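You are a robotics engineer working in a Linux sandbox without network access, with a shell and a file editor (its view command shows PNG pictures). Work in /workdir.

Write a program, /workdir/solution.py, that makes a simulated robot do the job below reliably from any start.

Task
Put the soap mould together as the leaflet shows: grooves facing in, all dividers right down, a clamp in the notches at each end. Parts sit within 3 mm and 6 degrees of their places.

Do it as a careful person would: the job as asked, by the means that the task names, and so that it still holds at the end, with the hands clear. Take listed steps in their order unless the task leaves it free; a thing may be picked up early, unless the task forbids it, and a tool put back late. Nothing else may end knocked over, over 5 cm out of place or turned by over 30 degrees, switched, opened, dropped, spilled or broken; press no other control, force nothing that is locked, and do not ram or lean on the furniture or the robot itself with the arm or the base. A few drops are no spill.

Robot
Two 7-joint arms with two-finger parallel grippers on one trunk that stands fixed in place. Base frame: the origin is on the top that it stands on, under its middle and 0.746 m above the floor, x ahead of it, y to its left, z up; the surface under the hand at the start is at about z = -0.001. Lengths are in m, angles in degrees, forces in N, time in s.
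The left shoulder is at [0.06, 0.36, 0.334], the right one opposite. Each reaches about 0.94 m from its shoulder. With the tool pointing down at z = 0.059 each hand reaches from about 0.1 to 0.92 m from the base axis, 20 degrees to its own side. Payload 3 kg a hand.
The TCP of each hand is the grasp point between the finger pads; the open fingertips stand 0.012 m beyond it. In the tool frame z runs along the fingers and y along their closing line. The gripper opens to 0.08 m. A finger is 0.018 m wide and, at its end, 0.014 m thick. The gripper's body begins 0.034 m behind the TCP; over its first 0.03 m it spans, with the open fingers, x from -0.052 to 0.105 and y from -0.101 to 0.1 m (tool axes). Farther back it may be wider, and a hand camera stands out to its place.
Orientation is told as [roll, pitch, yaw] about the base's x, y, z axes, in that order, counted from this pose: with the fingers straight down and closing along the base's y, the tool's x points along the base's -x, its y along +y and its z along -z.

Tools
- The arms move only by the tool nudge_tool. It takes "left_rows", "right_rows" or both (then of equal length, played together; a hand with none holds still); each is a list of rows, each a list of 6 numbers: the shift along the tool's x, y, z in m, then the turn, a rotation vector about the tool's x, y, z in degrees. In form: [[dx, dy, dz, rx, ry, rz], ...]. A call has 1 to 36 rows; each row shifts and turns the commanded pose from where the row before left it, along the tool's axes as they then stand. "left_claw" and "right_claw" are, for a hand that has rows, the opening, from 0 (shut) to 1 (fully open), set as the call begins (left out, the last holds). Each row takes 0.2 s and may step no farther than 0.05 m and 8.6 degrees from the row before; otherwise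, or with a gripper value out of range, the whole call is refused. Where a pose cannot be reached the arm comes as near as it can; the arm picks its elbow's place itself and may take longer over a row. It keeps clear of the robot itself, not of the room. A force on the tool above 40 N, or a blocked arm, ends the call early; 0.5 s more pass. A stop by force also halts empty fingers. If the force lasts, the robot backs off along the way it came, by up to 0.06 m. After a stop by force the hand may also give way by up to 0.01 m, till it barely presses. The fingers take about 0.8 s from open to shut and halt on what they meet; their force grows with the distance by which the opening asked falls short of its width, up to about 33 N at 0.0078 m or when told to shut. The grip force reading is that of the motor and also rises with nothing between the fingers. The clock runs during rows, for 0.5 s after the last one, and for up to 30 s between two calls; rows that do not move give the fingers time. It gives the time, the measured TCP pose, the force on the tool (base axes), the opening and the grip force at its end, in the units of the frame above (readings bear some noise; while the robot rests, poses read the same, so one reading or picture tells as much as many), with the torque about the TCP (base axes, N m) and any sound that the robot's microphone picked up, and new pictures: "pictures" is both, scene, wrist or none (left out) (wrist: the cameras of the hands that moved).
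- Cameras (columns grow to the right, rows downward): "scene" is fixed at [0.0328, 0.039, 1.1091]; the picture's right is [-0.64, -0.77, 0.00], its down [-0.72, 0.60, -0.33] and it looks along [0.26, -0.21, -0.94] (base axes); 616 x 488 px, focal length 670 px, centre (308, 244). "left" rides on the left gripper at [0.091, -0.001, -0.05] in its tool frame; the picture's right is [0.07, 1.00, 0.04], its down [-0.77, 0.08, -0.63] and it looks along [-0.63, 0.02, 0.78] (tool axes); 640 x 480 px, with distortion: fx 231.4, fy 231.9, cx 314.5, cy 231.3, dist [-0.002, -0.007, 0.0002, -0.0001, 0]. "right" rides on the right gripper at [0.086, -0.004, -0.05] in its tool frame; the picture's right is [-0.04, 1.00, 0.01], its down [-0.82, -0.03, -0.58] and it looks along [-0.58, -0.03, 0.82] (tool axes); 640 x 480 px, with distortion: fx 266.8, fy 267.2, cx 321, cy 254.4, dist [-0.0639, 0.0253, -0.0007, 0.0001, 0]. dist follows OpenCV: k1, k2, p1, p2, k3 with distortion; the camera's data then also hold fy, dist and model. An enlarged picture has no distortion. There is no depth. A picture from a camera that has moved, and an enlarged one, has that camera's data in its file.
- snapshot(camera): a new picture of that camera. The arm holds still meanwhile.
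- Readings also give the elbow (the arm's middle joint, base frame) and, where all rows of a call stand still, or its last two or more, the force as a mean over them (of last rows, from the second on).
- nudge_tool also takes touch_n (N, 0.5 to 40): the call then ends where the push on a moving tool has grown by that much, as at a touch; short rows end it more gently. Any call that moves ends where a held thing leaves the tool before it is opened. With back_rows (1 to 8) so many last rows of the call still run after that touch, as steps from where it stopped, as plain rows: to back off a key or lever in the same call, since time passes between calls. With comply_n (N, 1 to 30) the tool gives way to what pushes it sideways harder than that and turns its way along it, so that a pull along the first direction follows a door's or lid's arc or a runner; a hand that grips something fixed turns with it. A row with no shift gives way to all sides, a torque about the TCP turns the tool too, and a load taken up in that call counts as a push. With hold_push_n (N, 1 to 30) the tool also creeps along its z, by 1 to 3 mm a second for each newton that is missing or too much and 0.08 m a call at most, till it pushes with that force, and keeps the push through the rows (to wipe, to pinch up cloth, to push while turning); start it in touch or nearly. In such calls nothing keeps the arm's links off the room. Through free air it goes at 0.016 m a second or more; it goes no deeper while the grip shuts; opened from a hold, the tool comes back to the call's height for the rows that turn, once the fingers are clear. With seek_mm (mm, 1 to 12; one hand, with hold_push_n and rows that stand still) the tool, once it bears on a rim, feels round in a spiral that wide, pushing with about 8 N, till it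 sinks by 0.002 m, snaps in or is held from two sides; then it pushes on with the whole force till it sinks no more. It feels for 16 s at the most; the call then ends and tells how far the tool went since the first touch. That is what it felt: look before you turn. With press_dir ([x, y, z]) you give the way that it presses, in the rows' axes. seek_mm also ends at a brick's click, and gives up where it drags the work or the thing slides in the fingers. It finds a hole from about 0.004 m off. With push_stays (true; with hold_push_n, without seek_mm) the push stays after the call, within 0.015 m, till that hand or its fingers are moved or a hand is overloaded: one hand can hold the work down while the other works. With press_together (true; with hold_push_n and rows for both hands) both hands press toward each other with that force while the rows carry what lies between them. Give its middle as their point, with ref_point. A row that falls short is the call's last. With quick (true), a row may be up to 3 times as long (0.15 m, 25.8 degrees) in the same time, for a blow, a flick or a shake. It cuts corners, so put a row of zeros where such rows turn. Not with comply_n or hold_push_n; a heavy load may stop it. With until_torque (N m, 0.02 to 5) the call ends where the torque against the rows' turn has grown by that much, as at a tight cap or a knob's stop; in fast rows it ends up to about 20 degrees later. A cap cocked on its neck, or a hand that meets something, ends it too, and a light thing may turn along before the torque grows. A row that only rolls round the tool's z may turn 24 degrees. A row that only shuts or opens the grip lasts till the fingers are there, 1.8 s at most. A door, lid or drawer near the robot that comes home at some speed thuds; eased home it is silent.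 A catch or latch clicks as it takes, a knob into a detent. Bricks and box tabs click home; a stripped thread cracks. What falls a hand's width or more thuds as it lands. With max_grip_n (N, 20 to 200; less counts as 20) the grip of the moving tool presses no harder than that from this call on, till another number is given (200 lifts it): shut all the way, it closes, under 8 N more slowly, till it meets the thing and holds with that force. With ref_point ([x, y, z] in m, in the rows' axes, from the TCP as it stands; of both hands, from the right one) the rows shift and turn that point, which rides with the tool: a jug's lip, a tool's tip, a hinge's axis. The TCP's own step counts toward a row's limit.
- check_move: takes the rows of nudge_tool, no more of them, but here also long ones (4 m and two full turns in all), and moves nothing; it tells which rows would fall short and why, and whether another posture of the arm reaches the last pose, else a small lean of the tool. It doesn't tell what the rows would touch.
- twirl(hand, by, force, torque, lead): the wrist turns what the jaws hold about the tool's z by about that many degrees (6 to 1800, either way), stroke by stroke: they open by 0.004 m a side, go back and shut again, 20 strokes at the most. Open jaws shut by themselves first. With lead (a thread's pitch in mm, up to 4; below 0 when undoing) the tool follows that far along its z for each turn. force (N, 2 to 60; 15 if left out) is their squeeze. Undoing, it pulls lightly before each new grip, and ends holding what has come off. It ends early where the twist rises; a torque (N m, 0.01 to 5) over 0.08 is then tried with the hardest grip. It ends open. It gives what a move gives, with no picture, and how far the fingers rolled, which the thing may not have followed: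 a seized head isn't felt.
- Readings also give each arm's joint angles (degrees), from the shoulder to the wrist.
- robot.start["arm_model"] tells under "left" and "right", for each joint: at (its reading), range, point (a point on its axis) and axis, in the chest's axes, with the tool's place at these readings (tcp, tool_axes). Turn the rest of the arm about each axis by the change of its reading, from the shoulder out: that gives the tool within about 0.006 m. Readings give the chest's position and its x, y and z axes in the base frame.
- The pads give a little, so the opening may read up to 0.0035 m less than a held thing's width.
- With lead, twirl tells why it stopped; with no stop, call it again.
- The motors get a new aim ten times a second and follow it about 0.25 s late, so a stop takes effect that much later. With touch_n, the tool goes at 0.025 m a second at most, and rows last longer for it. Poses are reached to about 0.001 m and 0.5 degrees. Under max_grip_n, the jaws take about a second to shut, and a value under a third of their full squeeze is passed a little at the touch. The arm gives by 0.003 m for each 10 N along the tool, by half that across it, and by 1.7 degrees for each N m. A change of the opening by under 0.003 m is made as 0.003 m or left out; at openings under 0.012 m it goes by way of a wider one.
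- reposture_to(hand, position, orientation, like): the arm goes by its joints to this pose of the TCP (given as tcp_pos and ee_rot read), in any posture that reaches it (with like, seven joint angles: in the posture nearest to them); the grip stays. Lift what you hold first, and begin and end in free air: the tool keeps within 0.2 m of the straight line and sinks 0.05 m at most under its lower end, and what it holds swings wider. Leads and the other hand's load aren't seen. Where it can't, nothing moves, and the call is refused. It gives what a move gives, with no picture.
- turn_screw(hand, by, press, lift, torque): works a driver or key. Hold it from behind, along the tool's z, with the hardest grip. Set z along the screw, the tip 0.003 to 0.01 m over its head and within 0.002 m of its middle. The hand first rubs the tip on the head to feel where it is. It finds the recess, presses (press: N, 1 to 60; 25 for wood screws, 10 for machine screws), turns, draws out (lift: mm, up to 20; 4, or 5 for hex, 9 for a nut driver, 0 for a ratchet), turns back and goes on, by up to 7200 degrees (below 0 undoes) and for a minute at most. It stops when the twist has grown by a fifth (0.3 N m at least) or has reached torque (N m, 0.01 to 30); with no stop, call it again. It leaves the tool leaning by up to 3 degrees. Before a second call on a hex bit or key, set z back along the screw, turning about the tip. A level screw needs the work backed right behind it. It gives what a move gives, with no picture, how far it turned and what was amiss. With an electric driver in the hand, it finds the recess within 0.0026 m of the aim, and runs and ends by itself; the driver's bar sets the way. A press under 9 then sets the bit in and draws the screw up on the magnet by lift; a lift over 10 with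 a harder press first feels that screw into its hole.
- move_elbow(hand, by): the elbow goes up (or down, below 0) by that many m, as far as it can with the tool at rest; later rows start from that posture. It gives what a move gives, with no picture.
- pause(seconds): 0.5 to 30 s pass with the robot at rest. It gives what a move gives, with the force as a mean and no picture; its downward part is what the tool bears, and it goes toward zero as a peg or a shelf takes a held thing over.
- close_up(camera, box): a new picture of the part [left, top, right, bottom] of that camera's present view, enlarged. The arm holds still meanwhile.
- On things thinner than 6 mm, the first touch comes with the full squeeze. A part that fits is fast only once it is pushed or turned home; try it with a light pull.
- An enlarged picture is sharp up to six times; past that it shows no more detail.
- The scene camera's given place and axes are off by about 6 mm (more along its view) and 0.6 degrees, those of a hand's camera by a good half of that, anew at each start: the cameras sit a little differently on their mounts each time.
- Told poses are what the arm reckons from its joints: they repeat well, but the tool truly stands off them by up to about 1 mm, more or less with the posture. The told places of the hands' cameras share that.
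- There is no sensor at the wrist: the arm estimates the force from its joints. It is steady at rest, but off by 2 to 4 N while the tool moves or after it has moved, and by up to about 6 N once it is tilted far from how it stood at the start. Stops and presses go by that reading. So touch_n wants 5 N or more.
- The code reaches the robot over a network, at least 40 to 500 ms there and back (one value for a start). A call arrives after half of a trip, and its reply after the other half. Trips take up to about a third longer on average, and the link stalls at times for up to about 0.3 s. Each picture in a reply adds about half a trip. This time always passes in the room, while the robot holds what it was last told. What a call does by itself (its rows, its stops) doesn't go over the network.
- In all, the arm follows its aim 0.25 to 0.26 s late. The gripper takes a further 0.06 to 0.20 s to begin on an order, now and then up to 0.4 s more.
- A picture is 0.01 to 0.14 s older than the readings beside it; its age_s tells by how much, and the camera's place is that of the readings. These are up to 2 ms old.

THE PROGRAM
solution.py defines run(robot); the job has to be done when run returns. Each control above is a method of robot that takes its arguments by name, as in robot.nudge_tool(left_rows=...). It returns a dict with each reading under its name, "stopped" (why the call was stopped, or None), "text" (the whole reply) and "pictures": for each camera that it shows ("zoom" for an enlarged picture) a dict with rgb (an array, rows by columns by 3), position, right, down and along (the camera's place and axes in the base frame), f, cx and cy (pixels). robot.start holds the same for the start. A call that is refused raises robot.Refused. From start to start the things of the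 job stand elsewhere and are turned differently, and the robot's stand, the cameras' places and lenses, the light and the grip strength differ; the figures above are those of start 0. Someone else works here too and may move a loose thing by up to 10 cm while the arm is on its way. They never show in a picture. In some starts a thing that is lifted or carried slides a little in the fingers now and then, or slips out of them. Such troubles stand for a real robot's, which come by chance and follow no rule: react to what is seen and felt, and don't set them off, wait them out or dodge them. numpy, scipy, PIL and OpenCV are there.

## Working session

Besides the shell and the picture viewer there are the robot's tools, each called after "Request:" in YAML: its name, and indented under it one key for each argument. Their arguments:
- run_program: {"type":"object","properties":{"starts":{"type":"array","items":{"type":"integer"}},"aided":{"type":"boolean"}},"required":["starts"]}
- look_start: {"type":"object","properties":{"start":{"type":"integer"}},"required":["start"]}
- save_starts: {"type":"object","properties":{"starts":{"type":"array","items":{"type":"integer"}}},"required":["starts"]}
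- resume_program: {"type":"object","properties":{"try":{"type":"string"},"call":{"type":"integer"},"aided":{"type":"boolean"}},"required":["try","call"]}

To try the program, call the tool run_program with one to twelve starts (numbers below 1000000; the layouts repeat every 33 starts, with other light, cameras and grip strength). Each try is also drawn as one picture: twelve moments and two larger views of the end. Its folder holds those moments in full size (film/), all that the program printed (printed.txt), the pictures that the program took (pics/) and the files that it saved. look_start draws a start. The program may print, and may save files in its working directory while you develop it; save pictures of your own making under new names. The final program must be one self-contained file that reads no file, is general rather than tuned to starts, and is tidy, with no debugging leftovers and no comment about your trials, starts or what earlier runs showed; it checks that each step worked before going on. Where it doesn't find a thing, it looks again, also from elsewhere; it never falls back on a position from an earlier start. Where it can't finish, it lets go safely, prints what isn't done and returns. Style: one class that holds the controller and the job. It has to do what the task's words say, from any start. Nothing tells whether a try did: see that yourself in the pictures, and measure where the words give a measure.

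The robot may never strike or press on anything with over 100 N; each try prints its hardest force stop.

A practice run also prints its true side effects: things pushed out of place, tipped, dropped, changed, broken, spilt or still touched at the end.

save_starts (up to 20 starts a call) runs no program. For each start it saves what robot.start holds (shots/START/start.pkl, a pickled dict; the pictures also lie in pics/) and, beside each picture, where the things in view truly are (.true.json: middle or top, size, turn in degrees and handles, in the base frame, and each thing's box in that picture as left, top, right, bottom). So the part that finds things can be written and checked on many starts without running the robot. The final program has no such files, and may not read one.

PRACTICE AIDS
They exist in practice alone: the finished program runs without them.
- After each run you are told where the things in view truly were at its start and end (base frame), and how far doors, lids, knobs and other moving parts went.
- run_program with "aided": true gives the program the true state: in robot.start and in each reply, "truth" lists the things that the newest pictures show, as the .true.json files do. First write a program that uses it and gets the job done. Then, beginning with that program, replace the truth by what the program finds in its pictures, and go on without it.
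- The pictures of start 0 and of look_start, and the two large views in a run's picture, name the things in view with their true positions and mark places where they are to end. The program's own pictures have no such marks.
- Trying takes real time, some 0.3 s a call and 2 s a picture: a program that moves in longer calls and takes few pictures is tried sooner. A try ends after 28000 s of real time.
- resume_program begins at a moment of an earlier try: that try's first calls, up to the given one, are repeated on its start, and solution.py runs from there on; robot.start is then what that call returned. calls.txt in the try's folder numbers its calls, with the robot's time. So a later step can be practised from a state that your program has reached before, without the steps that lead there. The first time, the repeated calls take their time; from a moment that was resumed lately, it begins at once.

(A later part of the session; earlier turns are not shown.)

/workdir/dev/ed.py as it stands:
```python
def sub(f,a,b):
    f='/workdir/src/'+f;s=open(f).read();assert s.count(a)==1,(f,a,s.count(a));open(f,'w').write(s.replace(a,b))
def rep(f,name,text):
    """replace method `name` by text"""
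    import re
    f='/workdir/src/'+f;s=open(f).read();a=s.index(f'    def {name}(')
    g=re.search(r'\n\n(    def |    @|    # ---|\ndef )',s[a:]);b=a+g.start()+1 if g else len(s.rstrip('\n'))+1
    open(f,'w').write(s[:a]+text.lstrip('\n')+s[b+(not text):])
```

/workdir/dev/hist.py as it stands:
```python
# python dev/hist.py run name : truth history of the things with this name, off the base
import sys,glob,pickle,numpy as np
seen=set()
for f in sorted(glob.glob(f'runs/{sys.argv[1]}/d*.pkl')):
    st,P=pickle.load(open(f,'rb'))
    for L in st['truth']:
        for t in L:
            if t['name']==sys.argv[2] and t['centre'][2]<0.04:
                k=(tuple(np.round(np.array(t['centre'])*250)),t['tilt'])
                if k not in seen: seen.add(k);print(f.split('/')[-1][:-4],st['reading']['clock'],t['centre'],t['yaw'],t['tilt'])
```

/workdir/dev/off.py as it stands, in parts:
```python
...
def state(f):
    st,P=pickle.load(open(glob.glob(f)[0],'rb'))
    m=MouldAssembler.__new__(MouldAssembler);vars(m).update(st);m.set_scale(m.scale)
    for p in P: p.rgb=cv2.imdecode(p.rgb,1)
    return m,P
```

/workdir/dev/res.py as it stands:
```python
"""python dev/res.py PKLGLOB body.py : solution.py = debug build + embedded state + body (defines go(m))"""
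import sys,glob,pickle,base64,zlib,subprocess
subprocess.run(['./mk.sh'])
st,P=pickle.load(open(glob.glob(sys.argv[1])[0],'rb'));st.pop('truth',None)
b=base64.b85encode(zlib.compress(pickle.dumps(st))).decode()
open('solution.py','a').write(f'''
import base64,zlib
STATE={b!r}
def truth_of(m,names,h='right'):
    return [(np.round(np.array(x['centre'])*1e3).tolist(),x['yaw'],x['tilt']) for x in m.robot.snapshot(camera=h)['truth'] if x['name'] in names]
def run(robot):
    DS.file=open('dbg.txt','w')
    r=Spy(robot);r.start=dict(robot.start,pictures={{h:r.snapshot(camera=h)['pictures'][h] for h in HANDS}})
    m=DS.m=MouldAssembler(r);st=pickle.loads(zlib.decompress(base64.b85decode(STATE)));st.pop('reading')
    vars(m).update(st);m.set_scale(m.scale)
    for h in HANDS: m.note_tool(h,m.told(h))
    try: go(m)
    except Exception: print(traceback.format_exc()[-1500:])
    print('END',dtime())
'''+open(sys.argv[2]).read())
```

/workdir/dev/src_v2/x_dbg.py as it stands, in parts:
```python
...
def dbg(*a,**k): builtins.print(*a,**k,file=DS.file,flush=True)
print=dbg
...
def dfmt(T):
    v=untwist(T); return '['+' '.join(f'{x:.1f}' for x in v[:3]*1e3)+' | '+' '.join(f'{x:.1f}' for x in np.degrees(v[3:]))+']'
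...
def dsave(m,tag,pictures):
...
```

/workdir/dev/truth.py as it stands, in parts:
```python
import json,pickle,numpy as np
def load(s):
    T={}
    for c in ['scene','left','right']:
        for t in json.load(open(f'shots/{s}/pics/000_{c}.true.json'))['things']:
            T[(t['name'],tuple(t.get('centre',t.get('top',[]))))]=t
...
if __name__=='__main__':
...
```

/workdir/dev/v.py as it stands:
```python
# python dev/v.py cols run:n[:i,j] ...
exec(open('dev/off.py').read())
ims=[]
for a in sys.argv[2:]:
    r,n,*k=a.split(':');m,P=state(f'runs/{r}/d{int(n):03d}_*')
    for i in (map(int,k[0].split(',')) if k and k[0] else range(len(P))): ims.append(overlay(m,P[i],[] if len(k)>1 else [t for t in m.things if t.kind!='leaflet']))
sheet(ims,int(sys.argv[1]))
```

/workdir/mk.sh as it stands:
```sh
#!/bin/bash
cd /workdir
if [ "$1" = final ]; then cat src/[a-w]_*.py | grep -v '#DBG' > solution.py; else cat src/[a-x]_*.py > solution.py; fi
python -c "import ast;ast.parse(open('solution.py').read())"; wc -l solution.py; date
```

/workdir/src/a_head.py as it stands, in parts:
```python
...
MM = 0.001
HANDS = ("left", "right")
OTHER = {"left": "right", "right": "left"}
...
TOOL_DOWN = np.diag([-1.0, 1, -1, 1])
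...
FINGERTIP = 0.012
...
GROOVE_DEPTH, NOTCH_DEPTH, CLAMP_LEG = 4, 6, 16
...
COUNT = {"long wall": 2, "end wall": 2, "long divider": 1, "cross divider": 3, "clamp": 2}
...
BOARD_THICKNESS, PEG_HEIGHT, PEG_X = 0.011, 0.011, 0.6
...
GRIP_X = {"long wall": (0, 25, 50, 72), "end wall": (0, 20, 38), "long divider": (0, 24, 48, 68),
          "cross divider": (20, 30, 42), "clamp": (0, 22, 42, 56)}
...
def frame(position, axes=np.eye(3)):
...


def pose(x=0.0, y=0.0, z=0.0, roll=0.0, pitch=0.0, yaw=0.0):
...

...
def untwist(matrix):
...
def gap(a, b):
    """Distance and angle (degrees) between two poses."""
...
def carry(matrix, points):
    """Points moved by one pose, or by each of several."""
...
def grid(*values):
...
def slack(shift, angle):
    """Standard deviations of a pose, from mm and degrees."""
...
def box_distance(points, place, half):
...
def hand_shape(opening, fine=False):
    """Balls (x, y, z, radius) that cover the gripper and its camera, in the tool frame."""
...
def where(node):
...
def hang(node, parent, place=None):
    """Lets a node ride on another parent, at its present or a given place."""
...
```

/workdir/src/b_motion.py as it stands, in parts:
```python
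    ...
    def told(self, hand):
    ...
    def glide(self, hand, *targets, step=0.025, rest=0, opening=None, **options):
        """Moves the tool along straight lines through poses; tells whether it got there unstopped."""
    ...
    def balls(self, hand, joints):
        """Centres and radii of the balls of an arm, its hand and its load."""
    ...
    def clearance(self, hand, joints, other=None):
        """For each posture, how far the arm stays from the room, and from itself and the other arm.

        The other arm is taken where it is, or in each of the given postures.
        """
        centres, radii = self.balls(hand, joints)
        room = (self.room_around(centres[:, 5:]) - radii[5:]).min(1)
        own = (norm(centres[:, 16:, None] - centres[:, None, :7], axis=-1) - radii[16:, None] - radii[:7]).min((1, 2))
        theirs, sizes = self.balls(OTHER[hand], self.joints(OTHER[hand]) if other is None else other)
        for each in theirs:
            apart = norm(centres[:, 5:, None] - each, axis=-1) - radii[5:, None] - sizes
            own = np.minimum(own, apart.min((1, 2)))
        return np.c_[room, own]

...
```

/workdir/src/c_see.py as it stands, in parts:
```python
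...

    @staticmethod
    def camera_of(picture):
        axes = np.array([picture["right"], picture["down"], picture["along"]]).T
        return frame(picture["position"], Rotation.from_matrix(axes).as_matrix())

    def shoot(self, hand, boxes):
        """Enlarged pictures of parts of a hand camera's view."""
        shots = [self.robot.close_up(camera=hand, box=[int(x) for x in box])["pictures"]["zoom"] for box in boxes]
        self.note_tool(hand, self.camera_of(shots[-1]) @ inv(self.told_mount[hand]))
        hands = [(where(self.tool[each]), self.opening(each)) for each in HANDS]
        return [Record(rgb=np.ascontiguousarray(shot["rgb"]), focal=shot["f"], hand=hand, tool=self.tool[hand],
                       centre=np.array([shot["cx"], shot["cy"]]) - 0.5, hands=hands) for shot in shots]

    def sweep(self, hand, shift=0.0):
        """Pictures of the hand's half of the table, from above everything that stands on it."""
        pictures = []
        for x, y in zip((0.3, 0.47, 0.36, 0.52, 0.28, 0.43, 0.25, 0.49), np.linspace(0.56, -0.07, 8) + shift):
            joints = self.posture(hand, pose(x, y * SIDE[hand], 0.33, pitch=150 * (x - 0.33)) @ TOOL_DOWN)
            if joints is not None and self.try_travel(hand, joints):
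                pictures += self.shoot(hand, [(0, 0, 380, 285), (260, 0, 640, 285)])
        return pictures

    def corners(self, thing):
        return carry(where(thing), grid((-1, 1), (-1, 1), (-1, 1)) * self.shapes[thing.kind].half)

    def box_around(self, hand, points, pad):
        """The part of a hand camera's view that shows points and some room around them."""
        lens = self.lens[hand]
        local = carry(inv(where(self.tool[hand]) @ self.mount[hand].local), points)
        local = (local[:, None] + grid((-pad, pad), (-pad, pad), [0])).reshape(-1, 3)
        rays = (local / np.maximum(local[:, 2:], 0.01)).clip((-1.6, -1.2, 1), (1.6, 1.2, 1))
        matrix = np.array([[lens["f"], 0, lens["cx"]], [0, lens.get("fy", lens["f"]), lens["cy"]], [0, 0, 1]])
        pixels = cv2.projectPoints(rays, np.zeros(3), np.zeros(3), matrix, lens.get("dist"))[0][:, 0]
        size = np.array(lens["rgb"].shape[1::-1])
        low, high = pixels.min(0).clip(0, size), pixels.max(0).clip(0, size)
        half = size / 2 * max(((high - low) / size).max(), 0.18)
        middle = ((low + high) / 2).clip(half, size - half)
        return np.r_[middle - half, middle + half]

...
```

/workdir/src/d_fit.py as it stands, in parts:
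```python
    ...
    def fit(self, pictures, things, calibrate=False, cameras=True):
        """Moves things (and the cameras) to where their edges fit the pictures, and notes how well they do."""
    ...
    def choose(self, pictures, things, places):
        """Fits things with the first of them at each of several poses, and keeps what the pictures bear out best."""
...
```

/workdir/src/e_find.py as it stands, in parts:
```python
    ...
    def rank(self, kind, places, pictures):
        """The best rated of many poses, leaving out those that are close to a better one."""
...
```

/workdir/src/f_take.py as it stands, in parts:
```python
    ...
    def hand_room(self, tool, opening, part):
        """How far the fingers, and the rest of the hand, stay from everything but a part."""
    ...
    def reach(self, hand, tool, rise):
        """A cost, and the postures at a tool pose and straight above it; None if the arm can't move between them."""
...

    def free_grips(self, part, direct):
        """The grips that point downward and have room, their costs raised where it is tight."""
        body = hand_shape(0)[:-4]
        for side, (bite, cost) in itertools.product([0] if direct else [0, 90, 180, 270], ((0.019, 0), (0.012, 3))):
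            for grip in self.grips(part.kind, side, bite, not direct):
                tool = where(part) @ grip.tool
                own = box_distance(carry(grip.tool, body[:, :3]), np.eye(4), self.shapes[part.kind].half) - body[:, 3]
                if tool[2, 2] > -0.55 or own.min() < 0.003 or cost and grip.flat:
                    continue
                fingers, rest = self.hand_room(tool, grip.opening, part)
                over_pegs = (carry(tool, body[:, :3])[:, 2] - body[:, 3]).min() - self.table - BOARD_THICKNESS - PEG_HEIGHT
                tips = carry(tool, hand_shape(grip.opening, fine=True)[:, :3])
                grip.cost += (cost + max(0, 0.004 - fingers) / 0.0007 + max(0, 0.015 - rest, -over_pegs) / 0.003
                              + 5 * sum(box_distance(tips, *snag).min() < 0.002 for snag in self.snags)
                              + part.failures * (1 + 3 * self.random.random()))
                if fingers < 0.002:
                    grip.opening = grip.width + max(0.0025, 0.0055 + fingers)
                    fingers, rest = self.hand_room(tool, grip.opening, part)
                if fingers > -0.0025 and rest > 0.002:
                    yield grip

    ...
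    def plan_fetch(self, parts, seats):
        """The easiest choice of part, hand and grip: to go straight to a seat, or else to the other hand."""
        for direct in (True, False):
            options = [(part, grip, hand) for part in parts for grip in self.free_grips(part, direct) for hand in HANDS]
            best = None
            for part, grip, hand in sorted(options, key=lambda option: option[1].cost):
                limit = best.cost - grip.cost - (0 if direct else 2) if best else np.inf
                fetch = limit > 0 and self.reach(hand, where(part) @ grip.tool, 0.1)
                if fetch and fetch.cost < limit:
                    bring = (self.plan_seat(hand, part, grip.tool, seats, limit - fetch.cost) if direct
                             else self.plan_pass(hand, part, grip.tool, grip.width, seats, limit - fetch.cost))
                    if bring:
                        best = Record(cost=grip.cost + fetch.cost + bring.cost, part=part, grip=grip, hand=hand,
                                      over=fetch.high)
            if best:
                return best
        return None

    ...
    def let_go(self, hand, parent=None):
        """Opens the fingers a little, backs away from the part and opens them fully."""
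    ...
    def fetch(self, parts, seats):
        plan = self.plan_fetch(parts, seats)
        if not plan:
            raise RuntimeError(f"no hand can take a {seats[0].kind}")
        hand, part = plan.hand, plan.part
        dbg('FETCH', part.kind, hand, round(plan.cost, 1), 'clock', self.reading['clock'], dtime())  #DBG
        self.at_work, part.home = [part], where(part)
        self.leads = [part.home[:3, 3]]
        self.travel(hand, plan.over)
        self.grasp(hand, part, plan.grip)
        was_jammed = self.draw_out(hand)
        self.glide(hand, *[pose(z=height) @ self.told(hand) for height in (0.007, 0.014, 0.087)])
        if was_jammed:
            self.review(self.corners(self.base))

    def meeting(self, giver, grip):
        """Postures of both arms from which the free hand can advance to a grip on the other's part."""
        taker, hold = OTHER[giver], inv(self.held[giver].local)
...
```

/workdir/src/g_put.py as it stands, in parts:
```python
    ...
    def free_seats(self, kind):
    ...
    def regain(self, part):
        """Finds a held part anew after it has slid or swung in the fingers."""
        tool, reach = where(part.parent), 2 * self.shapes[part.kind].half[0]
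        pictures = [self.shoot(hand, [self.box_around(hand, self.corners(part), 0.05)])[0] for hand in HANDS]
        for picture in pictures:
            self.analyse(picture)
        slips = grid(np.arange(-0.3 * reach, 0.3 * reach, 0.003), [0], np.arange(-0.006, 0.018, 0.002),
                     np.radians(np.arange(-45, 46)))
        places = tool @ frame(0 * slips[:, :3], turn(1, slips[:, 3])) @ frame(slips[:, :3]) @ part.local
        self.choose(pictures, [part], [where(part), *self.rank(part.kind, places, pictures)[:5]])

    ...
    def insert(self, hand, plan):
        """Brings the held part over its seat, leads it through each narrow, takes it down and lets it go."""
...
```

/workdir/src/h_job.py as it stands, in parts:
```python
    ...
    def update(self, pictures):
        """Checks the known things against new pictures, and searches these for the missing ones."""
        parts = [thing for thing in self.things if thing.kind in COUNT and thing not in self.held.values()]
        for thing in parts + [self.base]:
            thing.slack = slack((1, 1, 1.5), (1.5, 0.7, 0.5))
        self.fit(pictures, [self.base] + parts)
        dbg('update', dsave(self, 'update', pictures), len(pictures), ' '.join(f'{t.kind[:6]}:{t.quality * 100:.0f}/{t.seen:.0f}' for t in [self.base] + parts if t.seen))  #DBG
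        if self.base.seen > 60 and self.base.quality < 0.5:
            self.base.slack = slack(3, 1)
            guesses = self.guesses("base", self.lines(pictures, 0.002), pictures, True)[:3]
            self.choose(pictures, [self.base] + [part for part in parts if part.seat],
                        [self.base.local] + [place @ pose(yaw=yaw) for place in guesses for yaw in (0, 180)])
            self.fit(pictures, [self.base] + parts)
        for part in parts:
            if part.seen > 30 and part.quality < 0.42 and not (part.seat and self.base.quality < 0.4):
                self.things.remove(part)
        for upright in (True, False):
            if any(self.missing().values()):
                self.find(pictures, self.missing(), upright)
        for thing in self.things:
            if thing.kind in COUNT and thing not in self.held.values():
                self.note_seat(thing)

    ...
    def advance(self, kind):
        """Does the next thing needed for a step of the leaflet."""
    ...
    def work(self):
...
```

```bash
cd /workdir && cp -r src dev/src_v3 && cat > /tmp/e1.py <<'EOF'
import sys; sys.path.insert(0,'/workdir/dev')
from ed import *
rep('f_take.py','grips','''
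    def grips(self, kind, side=0, bite=0.019, lean=0, anywhere=False):
        """Ways to pinch a part so deep from above, or from a side so many degrees round its length.

        With a lean, the open fingers first tip the part up on its foot by that angle, from start to tool.
        """
        legs = CLAMP_LEG * MM * self.scale if kind == "clamp" else 0
        about = pose(z=legs / 2, roll=side)
        length, width, height = abs(about[:3, :3]) @ (2 * self.shapes[kind].half - (legs, 0, legs))
        bite = min(bite, height - (0.004 if legs else 0))
        foot, neck = about @ pose(z=-height / 2), carry(about, (0, 0, (height - bite) / 2))
        righting, slant = foot @ pose(roll=lean) @ inv(foot), np.radians(abs(lean))
        spots = np.linspace(0, min(0.08, length / 2 - 0.011), 6) if anywhere else np.array(GRIP_X[kind]) * MM * self.scale
        for x, tilt, yaw in grid(np.unique(np.r_[spots, -spots]), (0, -10, 10, -20, 20, -32, 32), (0, 180)):
            beyond = abs(pose(pitch=tilt)[2, :3]) @ (0.007, 0, FINGERTIP)
            tool = about @ pose(x, 0, height / 2 - bite + beyond, pitch=tilt) @ pose(yaw=yaw) @ TOOL_DOWN
            start = frame(neck - carry(righting, neck)) @ righting @ tool @ pose(z=bite / 2 * (np.cos(slant) - 1))
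            yield Record(tool=tool, start=start, righting=righting, lean=lean, flat=bite == height, width=width,
                         least=max(0.001, width - (0.009 if side % 90 else 0.0035)),
                         opening=width + bite * np.sin(slant) + 0.011,
                         cost=abs(x) / 0.025 + abs(tilt) / min(8, bite / MM) + 1.5 * (x * (yaw - 90) < 0))
''')
rep('f_take.py','free_grips','''
    @staticmethod
    def grip_styles(part, direct):
        """Costs, sides, bites and leans to try; a part that lies aslant may be tipped up or taken by its corners."""
        level = -np.degrees(np.arctan2(*where(part)[2, 1:3]))
        for side in [0] if direct else [0, 90, 180, 270]:
            lean = (level - side + 180) % 360 - 180
            on_edge = side % 180 == 0 and part.kind != "clamp"
            yield 0, side, 0.019, 0
            if on_edge:
                yield 3, side, 0.012, 0
            if on_edge and 8 < abs(lean) < 66:
                yield 2 + abs(lean) / 8, side, 0.019, lean
            if not on_edge and not direct and 3 < abs(lean) < 42:
                yield (lean / 12) ** 2, level, 0.04, 0

    def free_grips(self, part, direct):
        """The grips that point downward and have room, their costs raised where it is tight."""
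        body, board = hand_shape(0)[:-4], self.table + BOARD_THICKNESS
        ground = min(self.corners(part)[:, 2].min(), board)
        for cost, *style in self.grip_styles(part, direct):
            for grip in self.grips(part.kind, *style, not direct):
                tool = where(part) @ grip.start
                own = box_distance(carry(grip.tool, body[:, :3]), np.eye(4), self.shapes[part.kind].half) - body[:, 3]
                if tool[2, 2] > -0.55 or own.min() < 0.003:
                    continue
                fingers, rest = self.hand_room(tool, grip.opening, part)
                over_pegs = (carry(tool, body[:, :3])[:, 2] - body[:, 3]).min() - board - PEG_HEIGHT
                tips = carry(tool, hand_shape(grip.opening, fine=True)[:, :3])
                grip.cost += (cost + max(0, 0.004 - fingers) / 0.0007 + max(0, 0.015 - rest, -over_pegs) / 0.003
                              + 5 * sum(box_distance(tips, *snag).min() < 0.002 for snag in self.snags)
                              + part.failures * (1 + 3 * self.random.random()))
                if fingers < 0.002:
                    grip.opening -= min(0.0085, 0.0055 - fingers)
                    fingers, rest = self.hand_room(tool, grip.opening, part)
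                if fingers > -0.0025 and rest > 0.002 and tips[:, 2].min() > ground - 0.001:
                    yield grip
''')
sub('f_take.py','self.reach(hand, where(part) @ grip.tool, 0.1)','self.reach(hand, where(part) @ grip.start, 0.1)')
rep('f_take.py','grasp','''
    def sight(self, hand, part):
        """Looks at a part once more from a little way off."""
        passed, before = part is self.held[OTHER[hand]], where(part)
        part.slack = slack(3, (6, 3, 3)) if passed else slack((1.5, 1.5, 0.7), (2, 0.7, 0.7))
        pictures = [self.shoot(each, [self.box_around(each, self.corners(part), 0.01)])[0]
                    for each in (HANDS if passed else [hand])]
        self.fit(pictures, [part])
        if passed and part.quality < 0.55:
            self.regain(part)
        dbg('grasp', dsave(self, 'pick', pictures), hand, part.kind, round(part.quality, 2), part.seen, dfmt(inv(before) @ where(part)))  #DBG
        distance, angle = gap(before, where(part))
        if part.quality < 0.45 or distance > 0.015 or angle > 12:
            raise RuntimeError(f"the {part.kind} is not where it was")

    def grasp(self, hand, part, grip):
        """Closes the fingers on a part that lies free or is in the other hand."""
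        self.sight(hand, part)
        to_told = self.tool[hand].told @ inv(self.tool[hand].local)
        tool = to_told @ where(part) @ grip.start
        if not self.glide(hand, tool @ pose(z=-0.028), opening=grip.opening, rest=3):
            raise RuntimeError(f"the {hand} hand doesn't get to the {part.kind}")
        self.glide(hand, tool @ pose(z=0.003 * grip.flat), step=0.005 - 0.003 * grip.flat, touch_n=7)
        dbg('  grip', dfmt(grip.tool @ TOOL_DOWN), round(grip.lean), 'short', dfmt(inv(tool) @ self.told(hand)))  #DBG
        if gap(self.told(hand), tool)[0] < 0.004:
            if grip.lean:
                part.local = part.local @ grip.righting
                self.glide(hand, to_told @ where(part) @ grip.tool, step=0.004, touch_n=10)
            self.glide(hand, rest=1, opening=0)
        else:
            self.snags += [(self.told(hand) @ pose(0, side * (grip.opening / 2 + 0.007), FINGERTIP + 0.004), 0.004)
                           for side in (-1, 1)]
        dbg('  width', self.opening(hand), round(grip.width, 4), self.reading[hand + '_grasp_force'], self.reading[hand + '_ft_force'])  #DBG
        if not grip.least < self.opening(hand) < grip.width + 0.002:
            self.glide(hand, rest=1, opening=grip.opening)
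            self.glide(hand, self.told(hand) @ pose(z=-0.06))
            raise RuntimeError(f"the fingers missed the {part.kind}")
        shift = inv(grip.tool) @ inv(where(part)) @ where(self.tool[hand])
        shift = pose(shift[0, 3], 0, shift[2, 3], pitch=np.degrees(untwist(shift)[4]))
        if part is self.held[OTHER[hand]]:
            self.let_go(OTHER[hand])
        part.local, part.parent, part.width = inv(grip.tool @ shift), self.tool[hand], self.opening(hand)
        self.held[hand], part.seat = part, None
''')
sub('f_take.py','''        if not plan:
            raise RuntimeError(f"no hand can take''','''        if not plan:
            self.leads = [where(self.random.choice(parts))[:3, 3]]
            raise RuntimeError(f"no hand can take''')
sub('f_take.py','''        if was_jammed:
            self.review''','''        if was_jammed:
            for thing in self.things:
                if thing.kind in COUNT and not thing.parent:
                    hang(thing, self.base)
            self.review''')
sub('h_job.py','''[self.base.local] + [place @ pose(yaw=yaw) for place in guesses for yaw in (0, 180)])''',
 '''[was] + [place @ pose(yaw=180 * (gap(place, was)[1] > 90)) for place in guesses])''')
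sub('h_job.py','''            self.base.slack = slack(3, 1)
''','''            was, self.base.slack = self.base.local, slack(3, 1)
''')
sub('g_put.py','''        self.choose(pictures, [part], [where(part), *self.rank(part.kind, places, pictures)[:5]])''','''        places = np.vstack([places, [where(part) @ pose(roll=roll) for roll in range(-45, 46, 3)]])
        self.choose(pictures, [part], [where(part), *self.rank(part.kind, places, pictures)[:5]])''')
sub('b_motion.py','''        theirs, sizes = self.balls(''','''        own = np.minimum(own, (176 - np.atleast_2d(joints)[:, 3]) * 0.005)
        theirs, sizes = self.balls(''')
EOF
python /tmp/e1.py && cat > dev/body.py <<'EOF'
def go(m):
    part=[t for t in m.things if t.kind=='cross divider' and not t.seat][0]
    print(truth_of(m,['cross divider'],'left'))
    m.advance('cross divider')
    print(truth_of(m,['cross divider'],'left'),dfmt(where(part)))
    m.work()
EOF
python dev/res.py 'runs/023_start39/d053*' dev/body.py; sed -n 474,481p runs/023_start39/calls.txt
```

```text
1646 solution.py
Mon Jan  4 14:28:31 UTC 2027
474 880.2 s close_up
475 889.0 s reposture_to
476 889.4 s close_up
477 893.7 s reposture_to
478 894.2 s close_up
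479 899.5 s reposture_to
480 899.9 s close_up
481 902.6 s nudge_tool
```

```bash
cd /workdir && export OPENBLAS_NUM_THREADS=1 && cat > /tmp/t1.py <<'EOF'
exec(open('dev/off.py').read())
m,P=state(sys.argv[1]);k=sys.argv[2]
m.snags=getattr(m,'snags',[])
parts=[t for t in m.things if t.kind==k and not t.seat]
for p in parts:
  for d in (True,False):
    t=time.time();G=list(m.free_grips(p,d));S={}
    for g in G: S.setdefault((round(g.width*1e3),round(g.lean)),[]).append(g.cost)
    print(d,round(time.time()-t,1),{k:(len(v),round(min(v),1)) for k,v in S.items()})
t=time.time();pl=m.plan_fetch(parts,m.free_seats(k));print(time.time()-t,pl.cost,pl.hand,dfmt(pl.grip.tool@TOOL_DOWN),pl.grip.lean,pl.grip.opening,pl.over)
EOF
python /tmp/t1.py 'runs/023_start39/d053*' 'cross divider'
```

```text
True 0.3 {(3, -55): (4, np.float64(25.7))}
False 1.2 {(3, -55): (24, np.float64(21.2))}
2.0725934505462646 29.550188298694707 left [53.3 0.0 20.4 | 31.3 0.0 177.3] -54.75129354564379 0.021583333561260968 [  58.93   42.19    1.72   83.85   18.59   64.56 -126.46]
```

Request:
resume_program:
  try: "023_start39"
  call: 478
  aided: true

```text
start 39: the program ran to its end; ended at 1666 s after 376 calls; force stops 0; side effects: none; picture: runs/024_start39/film.png
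truly, at the start (base frame, m): soap mould base middle [0.263, 0.112, 0.017], turned 171.0 degrees; long wall middle [0.279, 0.384, 0.033], turned 93.0 degrees; end wall middle [0.273, -0.106, 0.029], turned 3.0 degrees; mould clamp middle [0.273, -0.294, 0.022], turned -76.0 degrees; long wall middle [0.23, 0.382, 0.033], turned -87.0 degrees; end wall middle [0.275, -0.146, 0.029], turned -177.0 degrees; mould clamp middle [0.246, -0.368, 0.016], turned 138.0 degrees; long divider middle [0.336, 0.377, 0.034], turned -87.0 degrees; cross divider middle [0.277, -0.183, 0.034], turned 3.0 degrees; cross divider middle [0.279, -0.218, 0.034], turned 3.0 degrees; cross divider middle [0.301, -0.247, 0.033], turned 1.0 degrees; mould leaflet middle [0.526, 0.089, 0.13], turned -87.0 degrees; carboy pump middle [0.921, 0.074, 0.259], slid to -0.0 (shut 0.0, open 0.03); lantern button middle [0.842, -0.47, 0.161], slid to -0.0 (shut 0.0, open 0.005); rechargeable lantern middle [0.887, -0.498, 0.225], turned -122.0 degrees; mould parts board middle [0.294, 0.078, 0.008], turned -87.0 degrees
truly, at the end (base frame, m): soap mould base middle [0.263, 0.112, 0.017], turned 171.0 degrees; long wall middle [0.251, 0.046, 0.043], turned -9.0 degrees; end wall middle [0.358, 0.097, 0.048], turned 81.0 degrees; mould clamp middle [0.377, 0.093, 0.061], turned 171.0 degrees; long wall middle [0.273, 0.178, 0.044], turned 171.0 degrees; end wall middle [0.167, 0.128, 0.046], turned -99.0 degrees; mould clamp middle [0.146, 0.131, 0.059], turned 171.0 degrees; long divider middle [0.262, 0.112, 0.052], turned -9.0 degrees; cross divider middle [0.308, 0.105, 0.053], turned 81.0 degrees; cross divider middle [0.262, 0.112, 0.052], turned -99.0 degrees; cross divider middle [0.216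, 0.12, 0.052], turned -99.0 degrees
truly, parts that move: carboy pump slides from 0 (shut) to 30 (open) mm: -0 at the start, -0 to -0 on the way, -0 at the end; lantern button slides from 0 (shut) to 5 (open) mm: -0 at the start, -0 to -0 on the way, -0 at the end; emergency lamp crank turns from 0 (shut) to 360 (open) degrees: 0 at the start, 0 to 0 on the way, 0 at the end
```

```bash
cd /workdir && grep -v -E "   m |over|IN |DOWN" runs/024_start39/dbg.txt | cut -c1-200 | head -60
```

```text
[([309.0, 105.0, 53.0], 81.0, 1), ([263.0, 112.0, 52.0], -99.0, 1), ([301.0, -249.0, 23.0], 3.0, 55)]
FETCH cross divider left 29.6 clock 894.2 real 859 cpu 3 call 3
grasp 1 left cross divider 0.92 53.5 [0.3 0.3 -0.8 | 0.3 -0.1 0.1]
  grip [53.3 0.0 20.4 | 31.3 0.0 177.3] -55 short [-0.1 -0.1 -3.7 | -0.1 -0.2 -0.1]
  width 0.0022 0.003 32.8 [-3.8, -2.8, 2.3]
  pull 2.3 [-4.4  1.8  0.8]
[([309.0, 105.0, 53.0], 81.0, 1), ([263.0, 112.0, 52.0], -99.0, 1), ([298.0, -227.0, 134.0], 3.0, 0)] [300.2 -226.4 135.0 | 0.5 0.0 2.6]
update 2 6 base:58/445 long w:76/486 long w:69/488 end wa:85/148 long d:76/290 cross :90/156 cross :92/166 end wa:82/173
SEAT True [[-1.0, -0.0, 0.1], [-1.0, 0.9, -0.0]]
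FETCH clamp left 6.5 clock 1022.9 real 1061 cpu 9 call 82
grasp 11 left clamp 0.89 36.0 [0.2 0.2 0.1 | -0.0 0.5 -0.1]
  grip [-55.4 0.0 19.0 | -15.7 -0.0 179.3] 0 short [0.4 -0.1 0.2 | -0.1 -0.2 0.1]
  width 0.0152 0.0158 32.8 [-2.9, 0.9, 2.5]
  pull 2.5 [-2.4  2.2  0.3]
SEAT True [[-0.2, 0.2, 0.3], [-0.2, 0.7, 0.4]]
FETCH clamp right 12.2 clock 1104.6 real 1150 cpu 14 call 129
grasp 18 right clamp 0.79 36.0 [0.6 -0.2 -0.4 | -0.0 -0.7 -0.0]
!! 134 nudge_tool None | ['right hand out of reach, approached as far as the arm can: row 2 (row 2: joint 5 at its end (1 is at the shoulder); short by 0.006 m and 0.0 degrees)']
Mishap: the right hand doesn't get to the clamp
    real 1158 cpu 14 call 134
!! REFUSED reposture_to it found no way there; nothing moved
    right [-98.0, 80.0, 114.0, 127.0, -67.0, 99.0, -170.0] -> [-123.0, 97.0, 116.0, 167.0, -67.0, 99.0, -159.0] other [-1.0, -36.0, -34.0, 146.0, -21.0, 66.0, -21.0] [ 0.334 -0.389  0.243] [245. 216. 
update 19 6 clamp:71/280
!! REFUSED reposture_to it found no way there; nothing moved
    left [-39.0, 50.0, 95.0, 154.0, -49.0, 69.0, 26.0] -> [-61.0, 82.0, 107.0, 166.0, -66.0, 92.0, 39.0] other [-2.0, -36.0, -33.0, 146.0, -20.0, 66.0, -22.0] [0.216 0.141 0.191] [112. 103.  94.  86. 
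!! REFUSED reposture_to it found no way there; nothing moved
    left [45.0, -14.0, 8.0, 141.0, -61.0, 81.0, 55.0] -> [126.0, -75.0, -74.0, 167.0, -73.0, 80.0, 105.0] other [-2.0, -36.0, -33.0, 146.0, -20.0, 66.0, -22.0] [0.193 0.091 0.184] [175. 156. 138. 119.
update 20 6 base:64/446 long w:78/402 long w:77/420 end wa:76/146 long d:76/268 cross :89/162 cross :90/164 clamp:15/2 clamp:82/170 end wa:87/158 cross :94/161
FETCH clamp left 15.5 clock 1265.1 real 1254 cpu 24 call 193
grasp 21 left clamp 0.71 42.0 [-1.0 0.2 -1.4 | 1.5 0.8 -0.0]
  grip [21.8 0.0 19.9 | 49.6 0.0 173.0] 0 short [-0.1 0.4 -0.2 | 0.2 -0.1 -0.3]
  width 0.0152 0.0158 32.9 [-3.5, 1.8, 1.8]
  pull 1.8 [-5.4  1.6  0. ]
!! 201 nudge_tool stopped in row 5 (left hand): the held thing left the tool; the commanded pose is now the measured one | ['stopped in row 5 (left hand): the held thing left the tool; the commanded p
Mishap: the clamp has slipped out of the fingers
    real 1267 cpu 24 call 201
update 22 6 
  choose clamp [99, -15]
found clamp 0.71 0.71 302.0 err[0.7 -0.3 0.5 | -74.3 67.1 -72.5]
!! REFUSED reposture_to it found no way there; nothing moved
    left [-1.0, -36.0, -34.0, 146.0, -21.0, 66.0, -21.0] -> [102.0, -91.0, -80.0, 165.0, -81.0, 93.0, -1.0] other [35.0, -51.0, -39.0, 168.0, -34.0, 60.0, -165.0] [0.308 0.186 0.173] [150. 136. 122. 1
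update 23 6 base:64/375 long w:78/403 long w:73/419 end wa:86/143 long d:80/262 cross :92/158 cross :91/155 clamp:82/178 end wa:83/160 cross :94/160
FETCH clamp left 10.8 clock 1381.0 real 1335 cpu 31 call 240
grasp 24 left clamp 0.79 49.0 [-2.1 2.6 -0.3 | -0.5 0.1 0.9]
  grip [59.3 -9.8 7.9 | -20.5 116.4 -116.4] 0 short [-0.3 0.5 0.4 | -0.2 0.0 0.1]
  width 0.0 0.0119 25.3 [-3.6, 0.3, 3.1]
Mishap: the fingers missed the clamp
    real 1347 cpu 31 call 247
update 25 6 base:82/0 clamp:12/301
  choose clamp [110, 16]
found clamp 0.72 0.72 299.0 err[0.4 0.9 0.1 | 1.1 127.2 126.1]
update 26 6 base:61/378 long w:75/412 long w:74/436 end wa:80/160 long d:74/274 cross :92/166 cross :94/170 clamp:83/168 end wa:91/152 cross :94/156
FETCH clamp left 14.6 clock 1505.1 real 1422 cpu 38 call 291
grasp 27 left clamp 0.73 49.0 [2.0 -2.5 -0.3 | 0.3 -0.1 1.1]
  grip [-59.3 9.1 7.9 | -89.8 -7.9 7.9] 0 short [0.4 0.1 -0.3 | 0.1 -0.1 -0.2]
  width 0.0115 0.0119 33.2 [-1.6, 0.9, 2.5]
  pull 2.5 [-4.9 -0.4 -0.8]
HANDOVER clamp left [[35.0, -30.0, 1.0, 135.0, 39.0, 71.0, 55.0], [12.0, 4.0, 6.0, 114.0, 63.0, 95.0, -171.0]] real 1440 cpu 40 call 300
grasp 28 right clamp 0.81 77.5 [-2.3 -1.0 -0.2 | -0.6 0.2 -4.5]
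  grip [55.4 0.0 18.0 | 0.0 0.0 180.0] 0 short [0.5 -0.5 0.1 | -0.2 0.0 -0.1]
```

```bash
cd /workdir && export OPENBLAS_NUM_THREADS=1 && python dev/v.py 2 024_start39:24:0 024_start39:22:1 024_start39:25:1 024_start39:27:0; python dev/hist.py 024_start39 'mould clamp'
```

```text
d001_pick 902.3 [0.273, -0.294, 0.022] -76.0 0
d001_pick 902.3 [0.246, -0.368, 0.016] 138.0 4
d015_m 1088.3 [0.245, -0.368, 0.016] 138.0 4
d022_update 1336.4 [0.289, -0.404, 0.012] 47.0 90
d025_update 1454.5 [0.276, -0.457, 0.005] -41.0 90
```

View /workdir/dev/a.png

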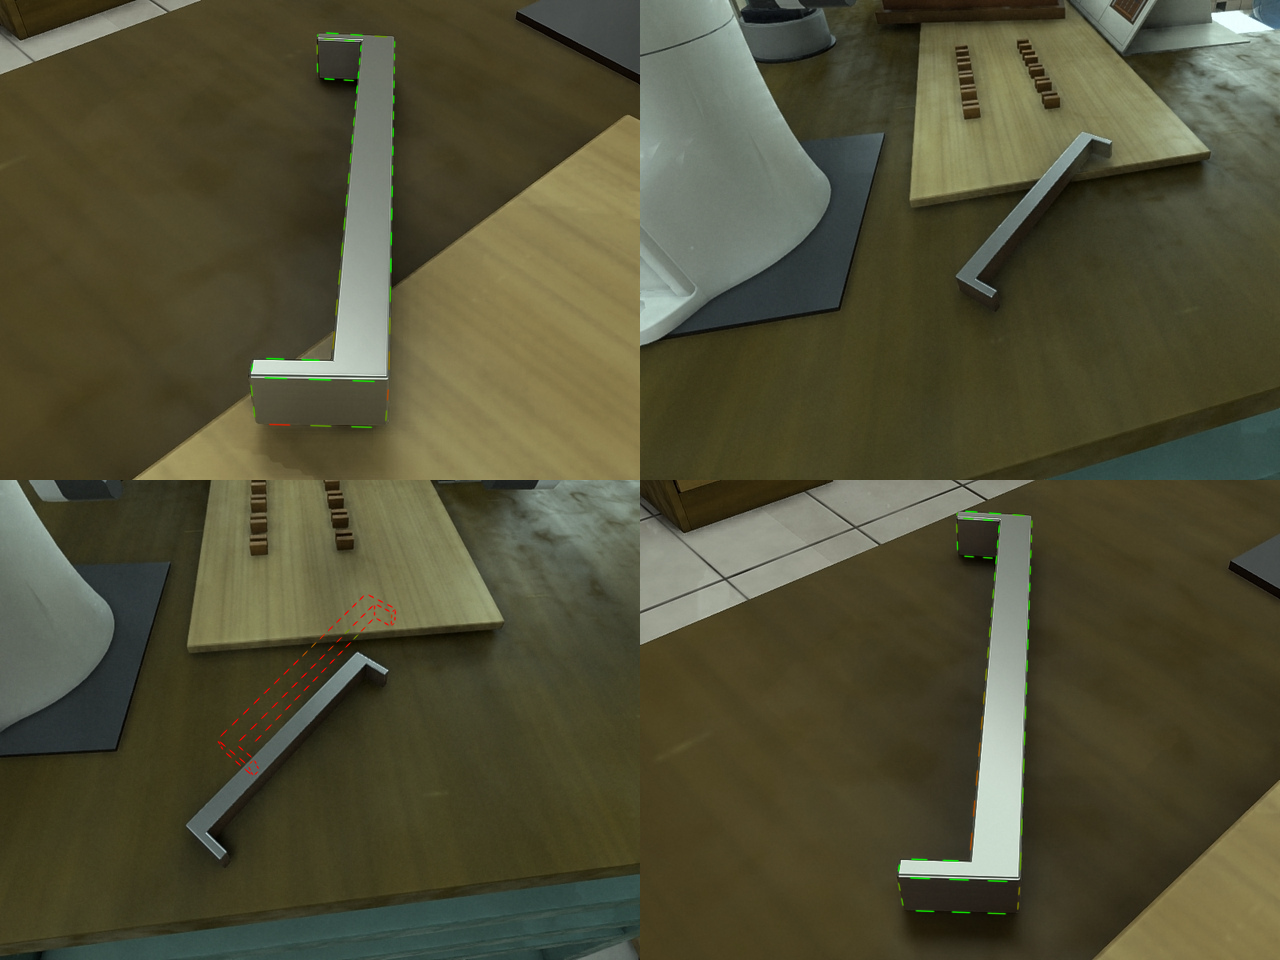

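```bash
cd /workdir && python - <<'EOF'
import sys; sys.path.insert(0,'/workdir/dev')
from ed import *
sub('f_take.py','if not self.glide(hand, tool @ pose(z=-0.028), opening=grip.opening, rest=3):','if not any(self.glide(hand, tool @ pose(z=-0.028), opening=grip.opening, rest=3) for _ in range(2)):')
EOF
grep -E "FETCH|Mishap|update|found|width" runs/017_start46/dbg.txt | cut -c1-150 | tail -22
```

```text
  width 0.0591 0.048 0.1 [-0.8 -0.1 -6.1 | -0.2 -0.2 0.0] [-0.4, -0.3, 2.1]
Mishap: the fingers missed the long divider
update 36 6 base:66/192 long w:80/166 long w:60/15 end wa:88/29 long d:85/434
update 37 6 base:67/573 long w:78/562 cross :87/16 long w:78/556 end wa:94/180 end wa:90/190 long d:75/102
FETCH long divider left 9.9 clock 627.8 real 1952 cpu 179 call 379
  width 0.0591 0.048 0.0 [-0.1 0.5 -6.3 | -0.5 -0.0 -0.1] [0.4, -0.5, 0.7]
Mishap: the fingers missed the long divider
update 39 6 base:66/198 long w:81/207 long w:77/20 end wa:91/52 long d:87/432
update 40 6 base:66/573 long w:76/569 long w:77/556 end wa:93/187 end wa:91/191 long d:76/56
FETCH long divider left 8.1 clock 690.7 real 2006 cpu 180 call 413
  width 0.0591 0.048 0.0 [-0.1 -0.0 -6.1 | -0.1 -0.1 0.1] [0.0, -0.6, 1.5]
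Mishap: the fingers missed the long divider
update 42 6 base:65/189 long w:81/223 long w:63/24 end wa:76/26 long d:85/434
update 43 6 base:65/577 long w:80/572 cross :84/12 long w:79/546 end wa:92/176 end wa:86/197 long d:73/100
FETCH long divider left 8.9 clock 752.7 real 2063 cpu 182 call 446
  width 0.0591 0.048 0.1 [0.2 0.5 -6.2 | -0.3 0.0 -0.1] [1.5, -2.3, 1.7]
Mishap: the fingers missed the long divider
update 45 6 base:67/190 long w:82/236 end wa:76/2 end wa:91/40 long d:88/434
update 46 6 base:60/590 long w:77/582 cross :85/29 long w:78/557 end wa:92/184 end wa:90/194 long d:71/129
FETCH long divider left 12.5 clock 820.8 real 2116 cpu 184 call 479
  width 0.0591 0.048 0.1 [-0.0 0.6 -6.3 | -0.0 0.1 -0.2] [-0.3, -0.5, 2.1]
Mishap: the fingers missed the long divider
```

```bash
cd /workdir && export OPENBLAS_NUM_THREADS=1 && grep -E "FETCH|update" runs/017_start46/dbg.txt | cut -c1-70 | sed -n 5,10p; python /tmp/t1.py 'runs/017_start46/d028*' 'long divider'; cat > dev/body.py <<'EOF'
def go(m):
    for t in m.things:
        t.evidence=0
    for _ in range(3):
        m.advance('long divider')
        print(truth_of(m,['long divider'],'left'))
EOF
python dev/res.py 'runs/017_start46/d028*' dev/body.py
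```

```text
FETCH long divider left 0.2 clock 346.3 real 1712 cpu 167 call 237
update 27 6 base:67/198 long w:83/228 long w:73/12 end wa:88/17 end wa
update 28 6 base:65/580 long w:77/552 long w:76/561 end wa:92/190 end 
FETCH long divider left 2.0 clock 437.1 real 1786 cpu 173 call 277
update 30 6 base:68/198 long w:80/200 long w:63/26 end wa:88/23 long d
update 31 6 base:66/576 long w:79/554 cross :84/5 long w:78/546 end wa
True 0.0 {}
False 0.3 {(47, 0): (89, np.float64(1.8))}
0.7731943130493164 6.275177971887647 left [46.6 3.8 -1.1 | -0.0 144.0 108.1] 0 0.05785368913806538 [ 15.59  -1.27   0.15 161.2   -0.43  20.09 -81.42]
1646 solution.py
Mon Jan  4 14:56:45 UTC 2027
```

Request:
resume_program:
  try: "017_start46"
  call: 277
  aided: true

```text
start 46: the program ran to its end; ended at 511 s after 55 calls; force stops 0; side effects: none; picture: runs/025_start46/film.png
truly, at the start (base frame, m): soap mould base middle [0.266, 0.016, 0.009], turned -5.0 degrees; long wall middle [0.339, 0.232, 0.024], turned 82.0 degrees; end wall middle [0.247, -0.217, 0.02], turned -8.0 degrees; mould clamp middle [0.222, -0.405, 0.014], turned 98.0 degrees; long wall middle [0.294, 0.238, 0.024], turned -98.0 degrees; end wall middle [0.241, -0.253, 0.02], turned 172.0 degrees; mould clamp middle [0.214, -0.509, 0.009], turned 131.0 degrees; long divider middle [0.39, 0.215, 0.025], turned -98.0 degrees; cross divider middle [0.237, -0.288, 0.025], turned -8.0 degrees; cross divider middle [0.232, -0.32, 0.025], turned -8.0 degrees; cross divider middle [0.227, -0.353, 0.025], turned -8.0 degrees; mould leaflet middle [0.528, -0.087, 0.124], turned -99.0 degrees; carboy pump middle [0.911, -0.187, 0.253], slid to -0.0 (shut 0.0, open 0.03); mould parts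 board middle [0.298, -0.052, 0.002], turned -98.0 degrees
truly, at the end (base frame, m): soap mould base middle [0.266, 0.016, 0.009], turned -5.0 degrees; long wall middle [0.271, 0.078, 0.034], turned 175.0 degrees; end wall middle [0.355, 0.008, 0.039], turned 85.0 degrees; mould clamp middle [0.222, -0.405, 0.014], turned 98.0 degrees; long wall middle [0.26, -0.046, 0.034], turned -5.0 degrees; end wall middle [0.176, 0.024, 0.037], turned -95.0 degrees; mould clamp middle [0.214, -0.509, 0.009], turned 131.0 degrees; long divider middle [0.265, 0.016, 0.042], turned -5.0 degrees; cross divider middle [0.237, -0.287, 0.025], turned -8.0 degrees; cross divider middle [0.232, -0.32, 0.025], turned -8.0 degrees; cross divider middle [0.227, -0.353, 0.025], turned -8.0 degrees; mould parts board middle [0.298, -0.052, 0.002], turned -98.0 degrees; mould leaflet middle [0.528, -0.087, 0.124], turned -99.0 degrees
truly, parts that move: carboy pump slides from 0 (shut) to 30 (open) mm: -0 at the start, -0 to -0 on the way, -0 at the end; lantern button slides from 0 (shut) to 5 (open) mm: -0 at the start, -0 to -0 on the way, -0 at the end
```

```bash
cd /workdir && grep -v -E "   m |over|IN |DOWN" runs/025_start46/dbg.txt | cut -c1-200 | head -40
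```

```text
FETCH long divider left 6.3 clock 437.5 real 392 cpu 1 call 2
grasp 1 left long divider 0.9 78.0 [-0.9 0.2 0.1 | -0.4 -0.1 0.2]
  grip [46.6 3.8 -1.1 | -0.0 144.0 108.1] 0 short [-0.3 0.9 -1.1 | -0.0 0.1 -0.1]
  width 0.0453 0.0469 37.9 [-0.3, -1.6, 1.3]
  pull 1.3 [ 0.1  0.6 -0.3]
[([414.0, 212.0, 108.0], -98.0, 106)]
HANDOVER long divider left [[18.0, 10.0, 9.0, 108.0, 47.0, 78.0, -165.0], [13.0, -26.0, -1.0, 144.0, 74.0, 76.0, 7.0]] real 409 cpu 3 call 10
grasp 2 right long divider 0.85 146.5 [-0.2 0.7 -0.7 | -0.3 -0.3 -0.1]
  grip [-62.8 0.0 17.0 | 0.0 0.0 0.0] 0 short [0.5 -0.0 0.1 | -0.1 0.2 -0.1]
  width 0.0027 0.0028 37.7 [-1.4, 0.1, -3.6]
[([468.0, -14.0, 372.0], 174.0, 70)]
!! REFUSED reposture_to it found no way there; nothing moved
    right [20.0, -21.0, 6.0, 143.0, 84.0, 65.0, 5.0] -> [54.0, 4.0, 0.0, 146.0, -1.0, 30.0, -120.0] other [13.0, 11.0, 8.0, 100.0, 44.0, 87.0, -163.0] [0.329 0.011 0.148] [ 57.  61.  47.  81.  92.  98
SEAT True [[0.6, 0.6, 0.2], [0.6, 0.5, -0.2]]
[([265.0, 16.0, 42.0], -5.0, 1)]
END real 510 cpu 13 call 55
```

```bash
cd /workdir && ./mk.sh
```

```text
1646 solution.py
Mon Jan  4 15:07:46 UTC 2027
```

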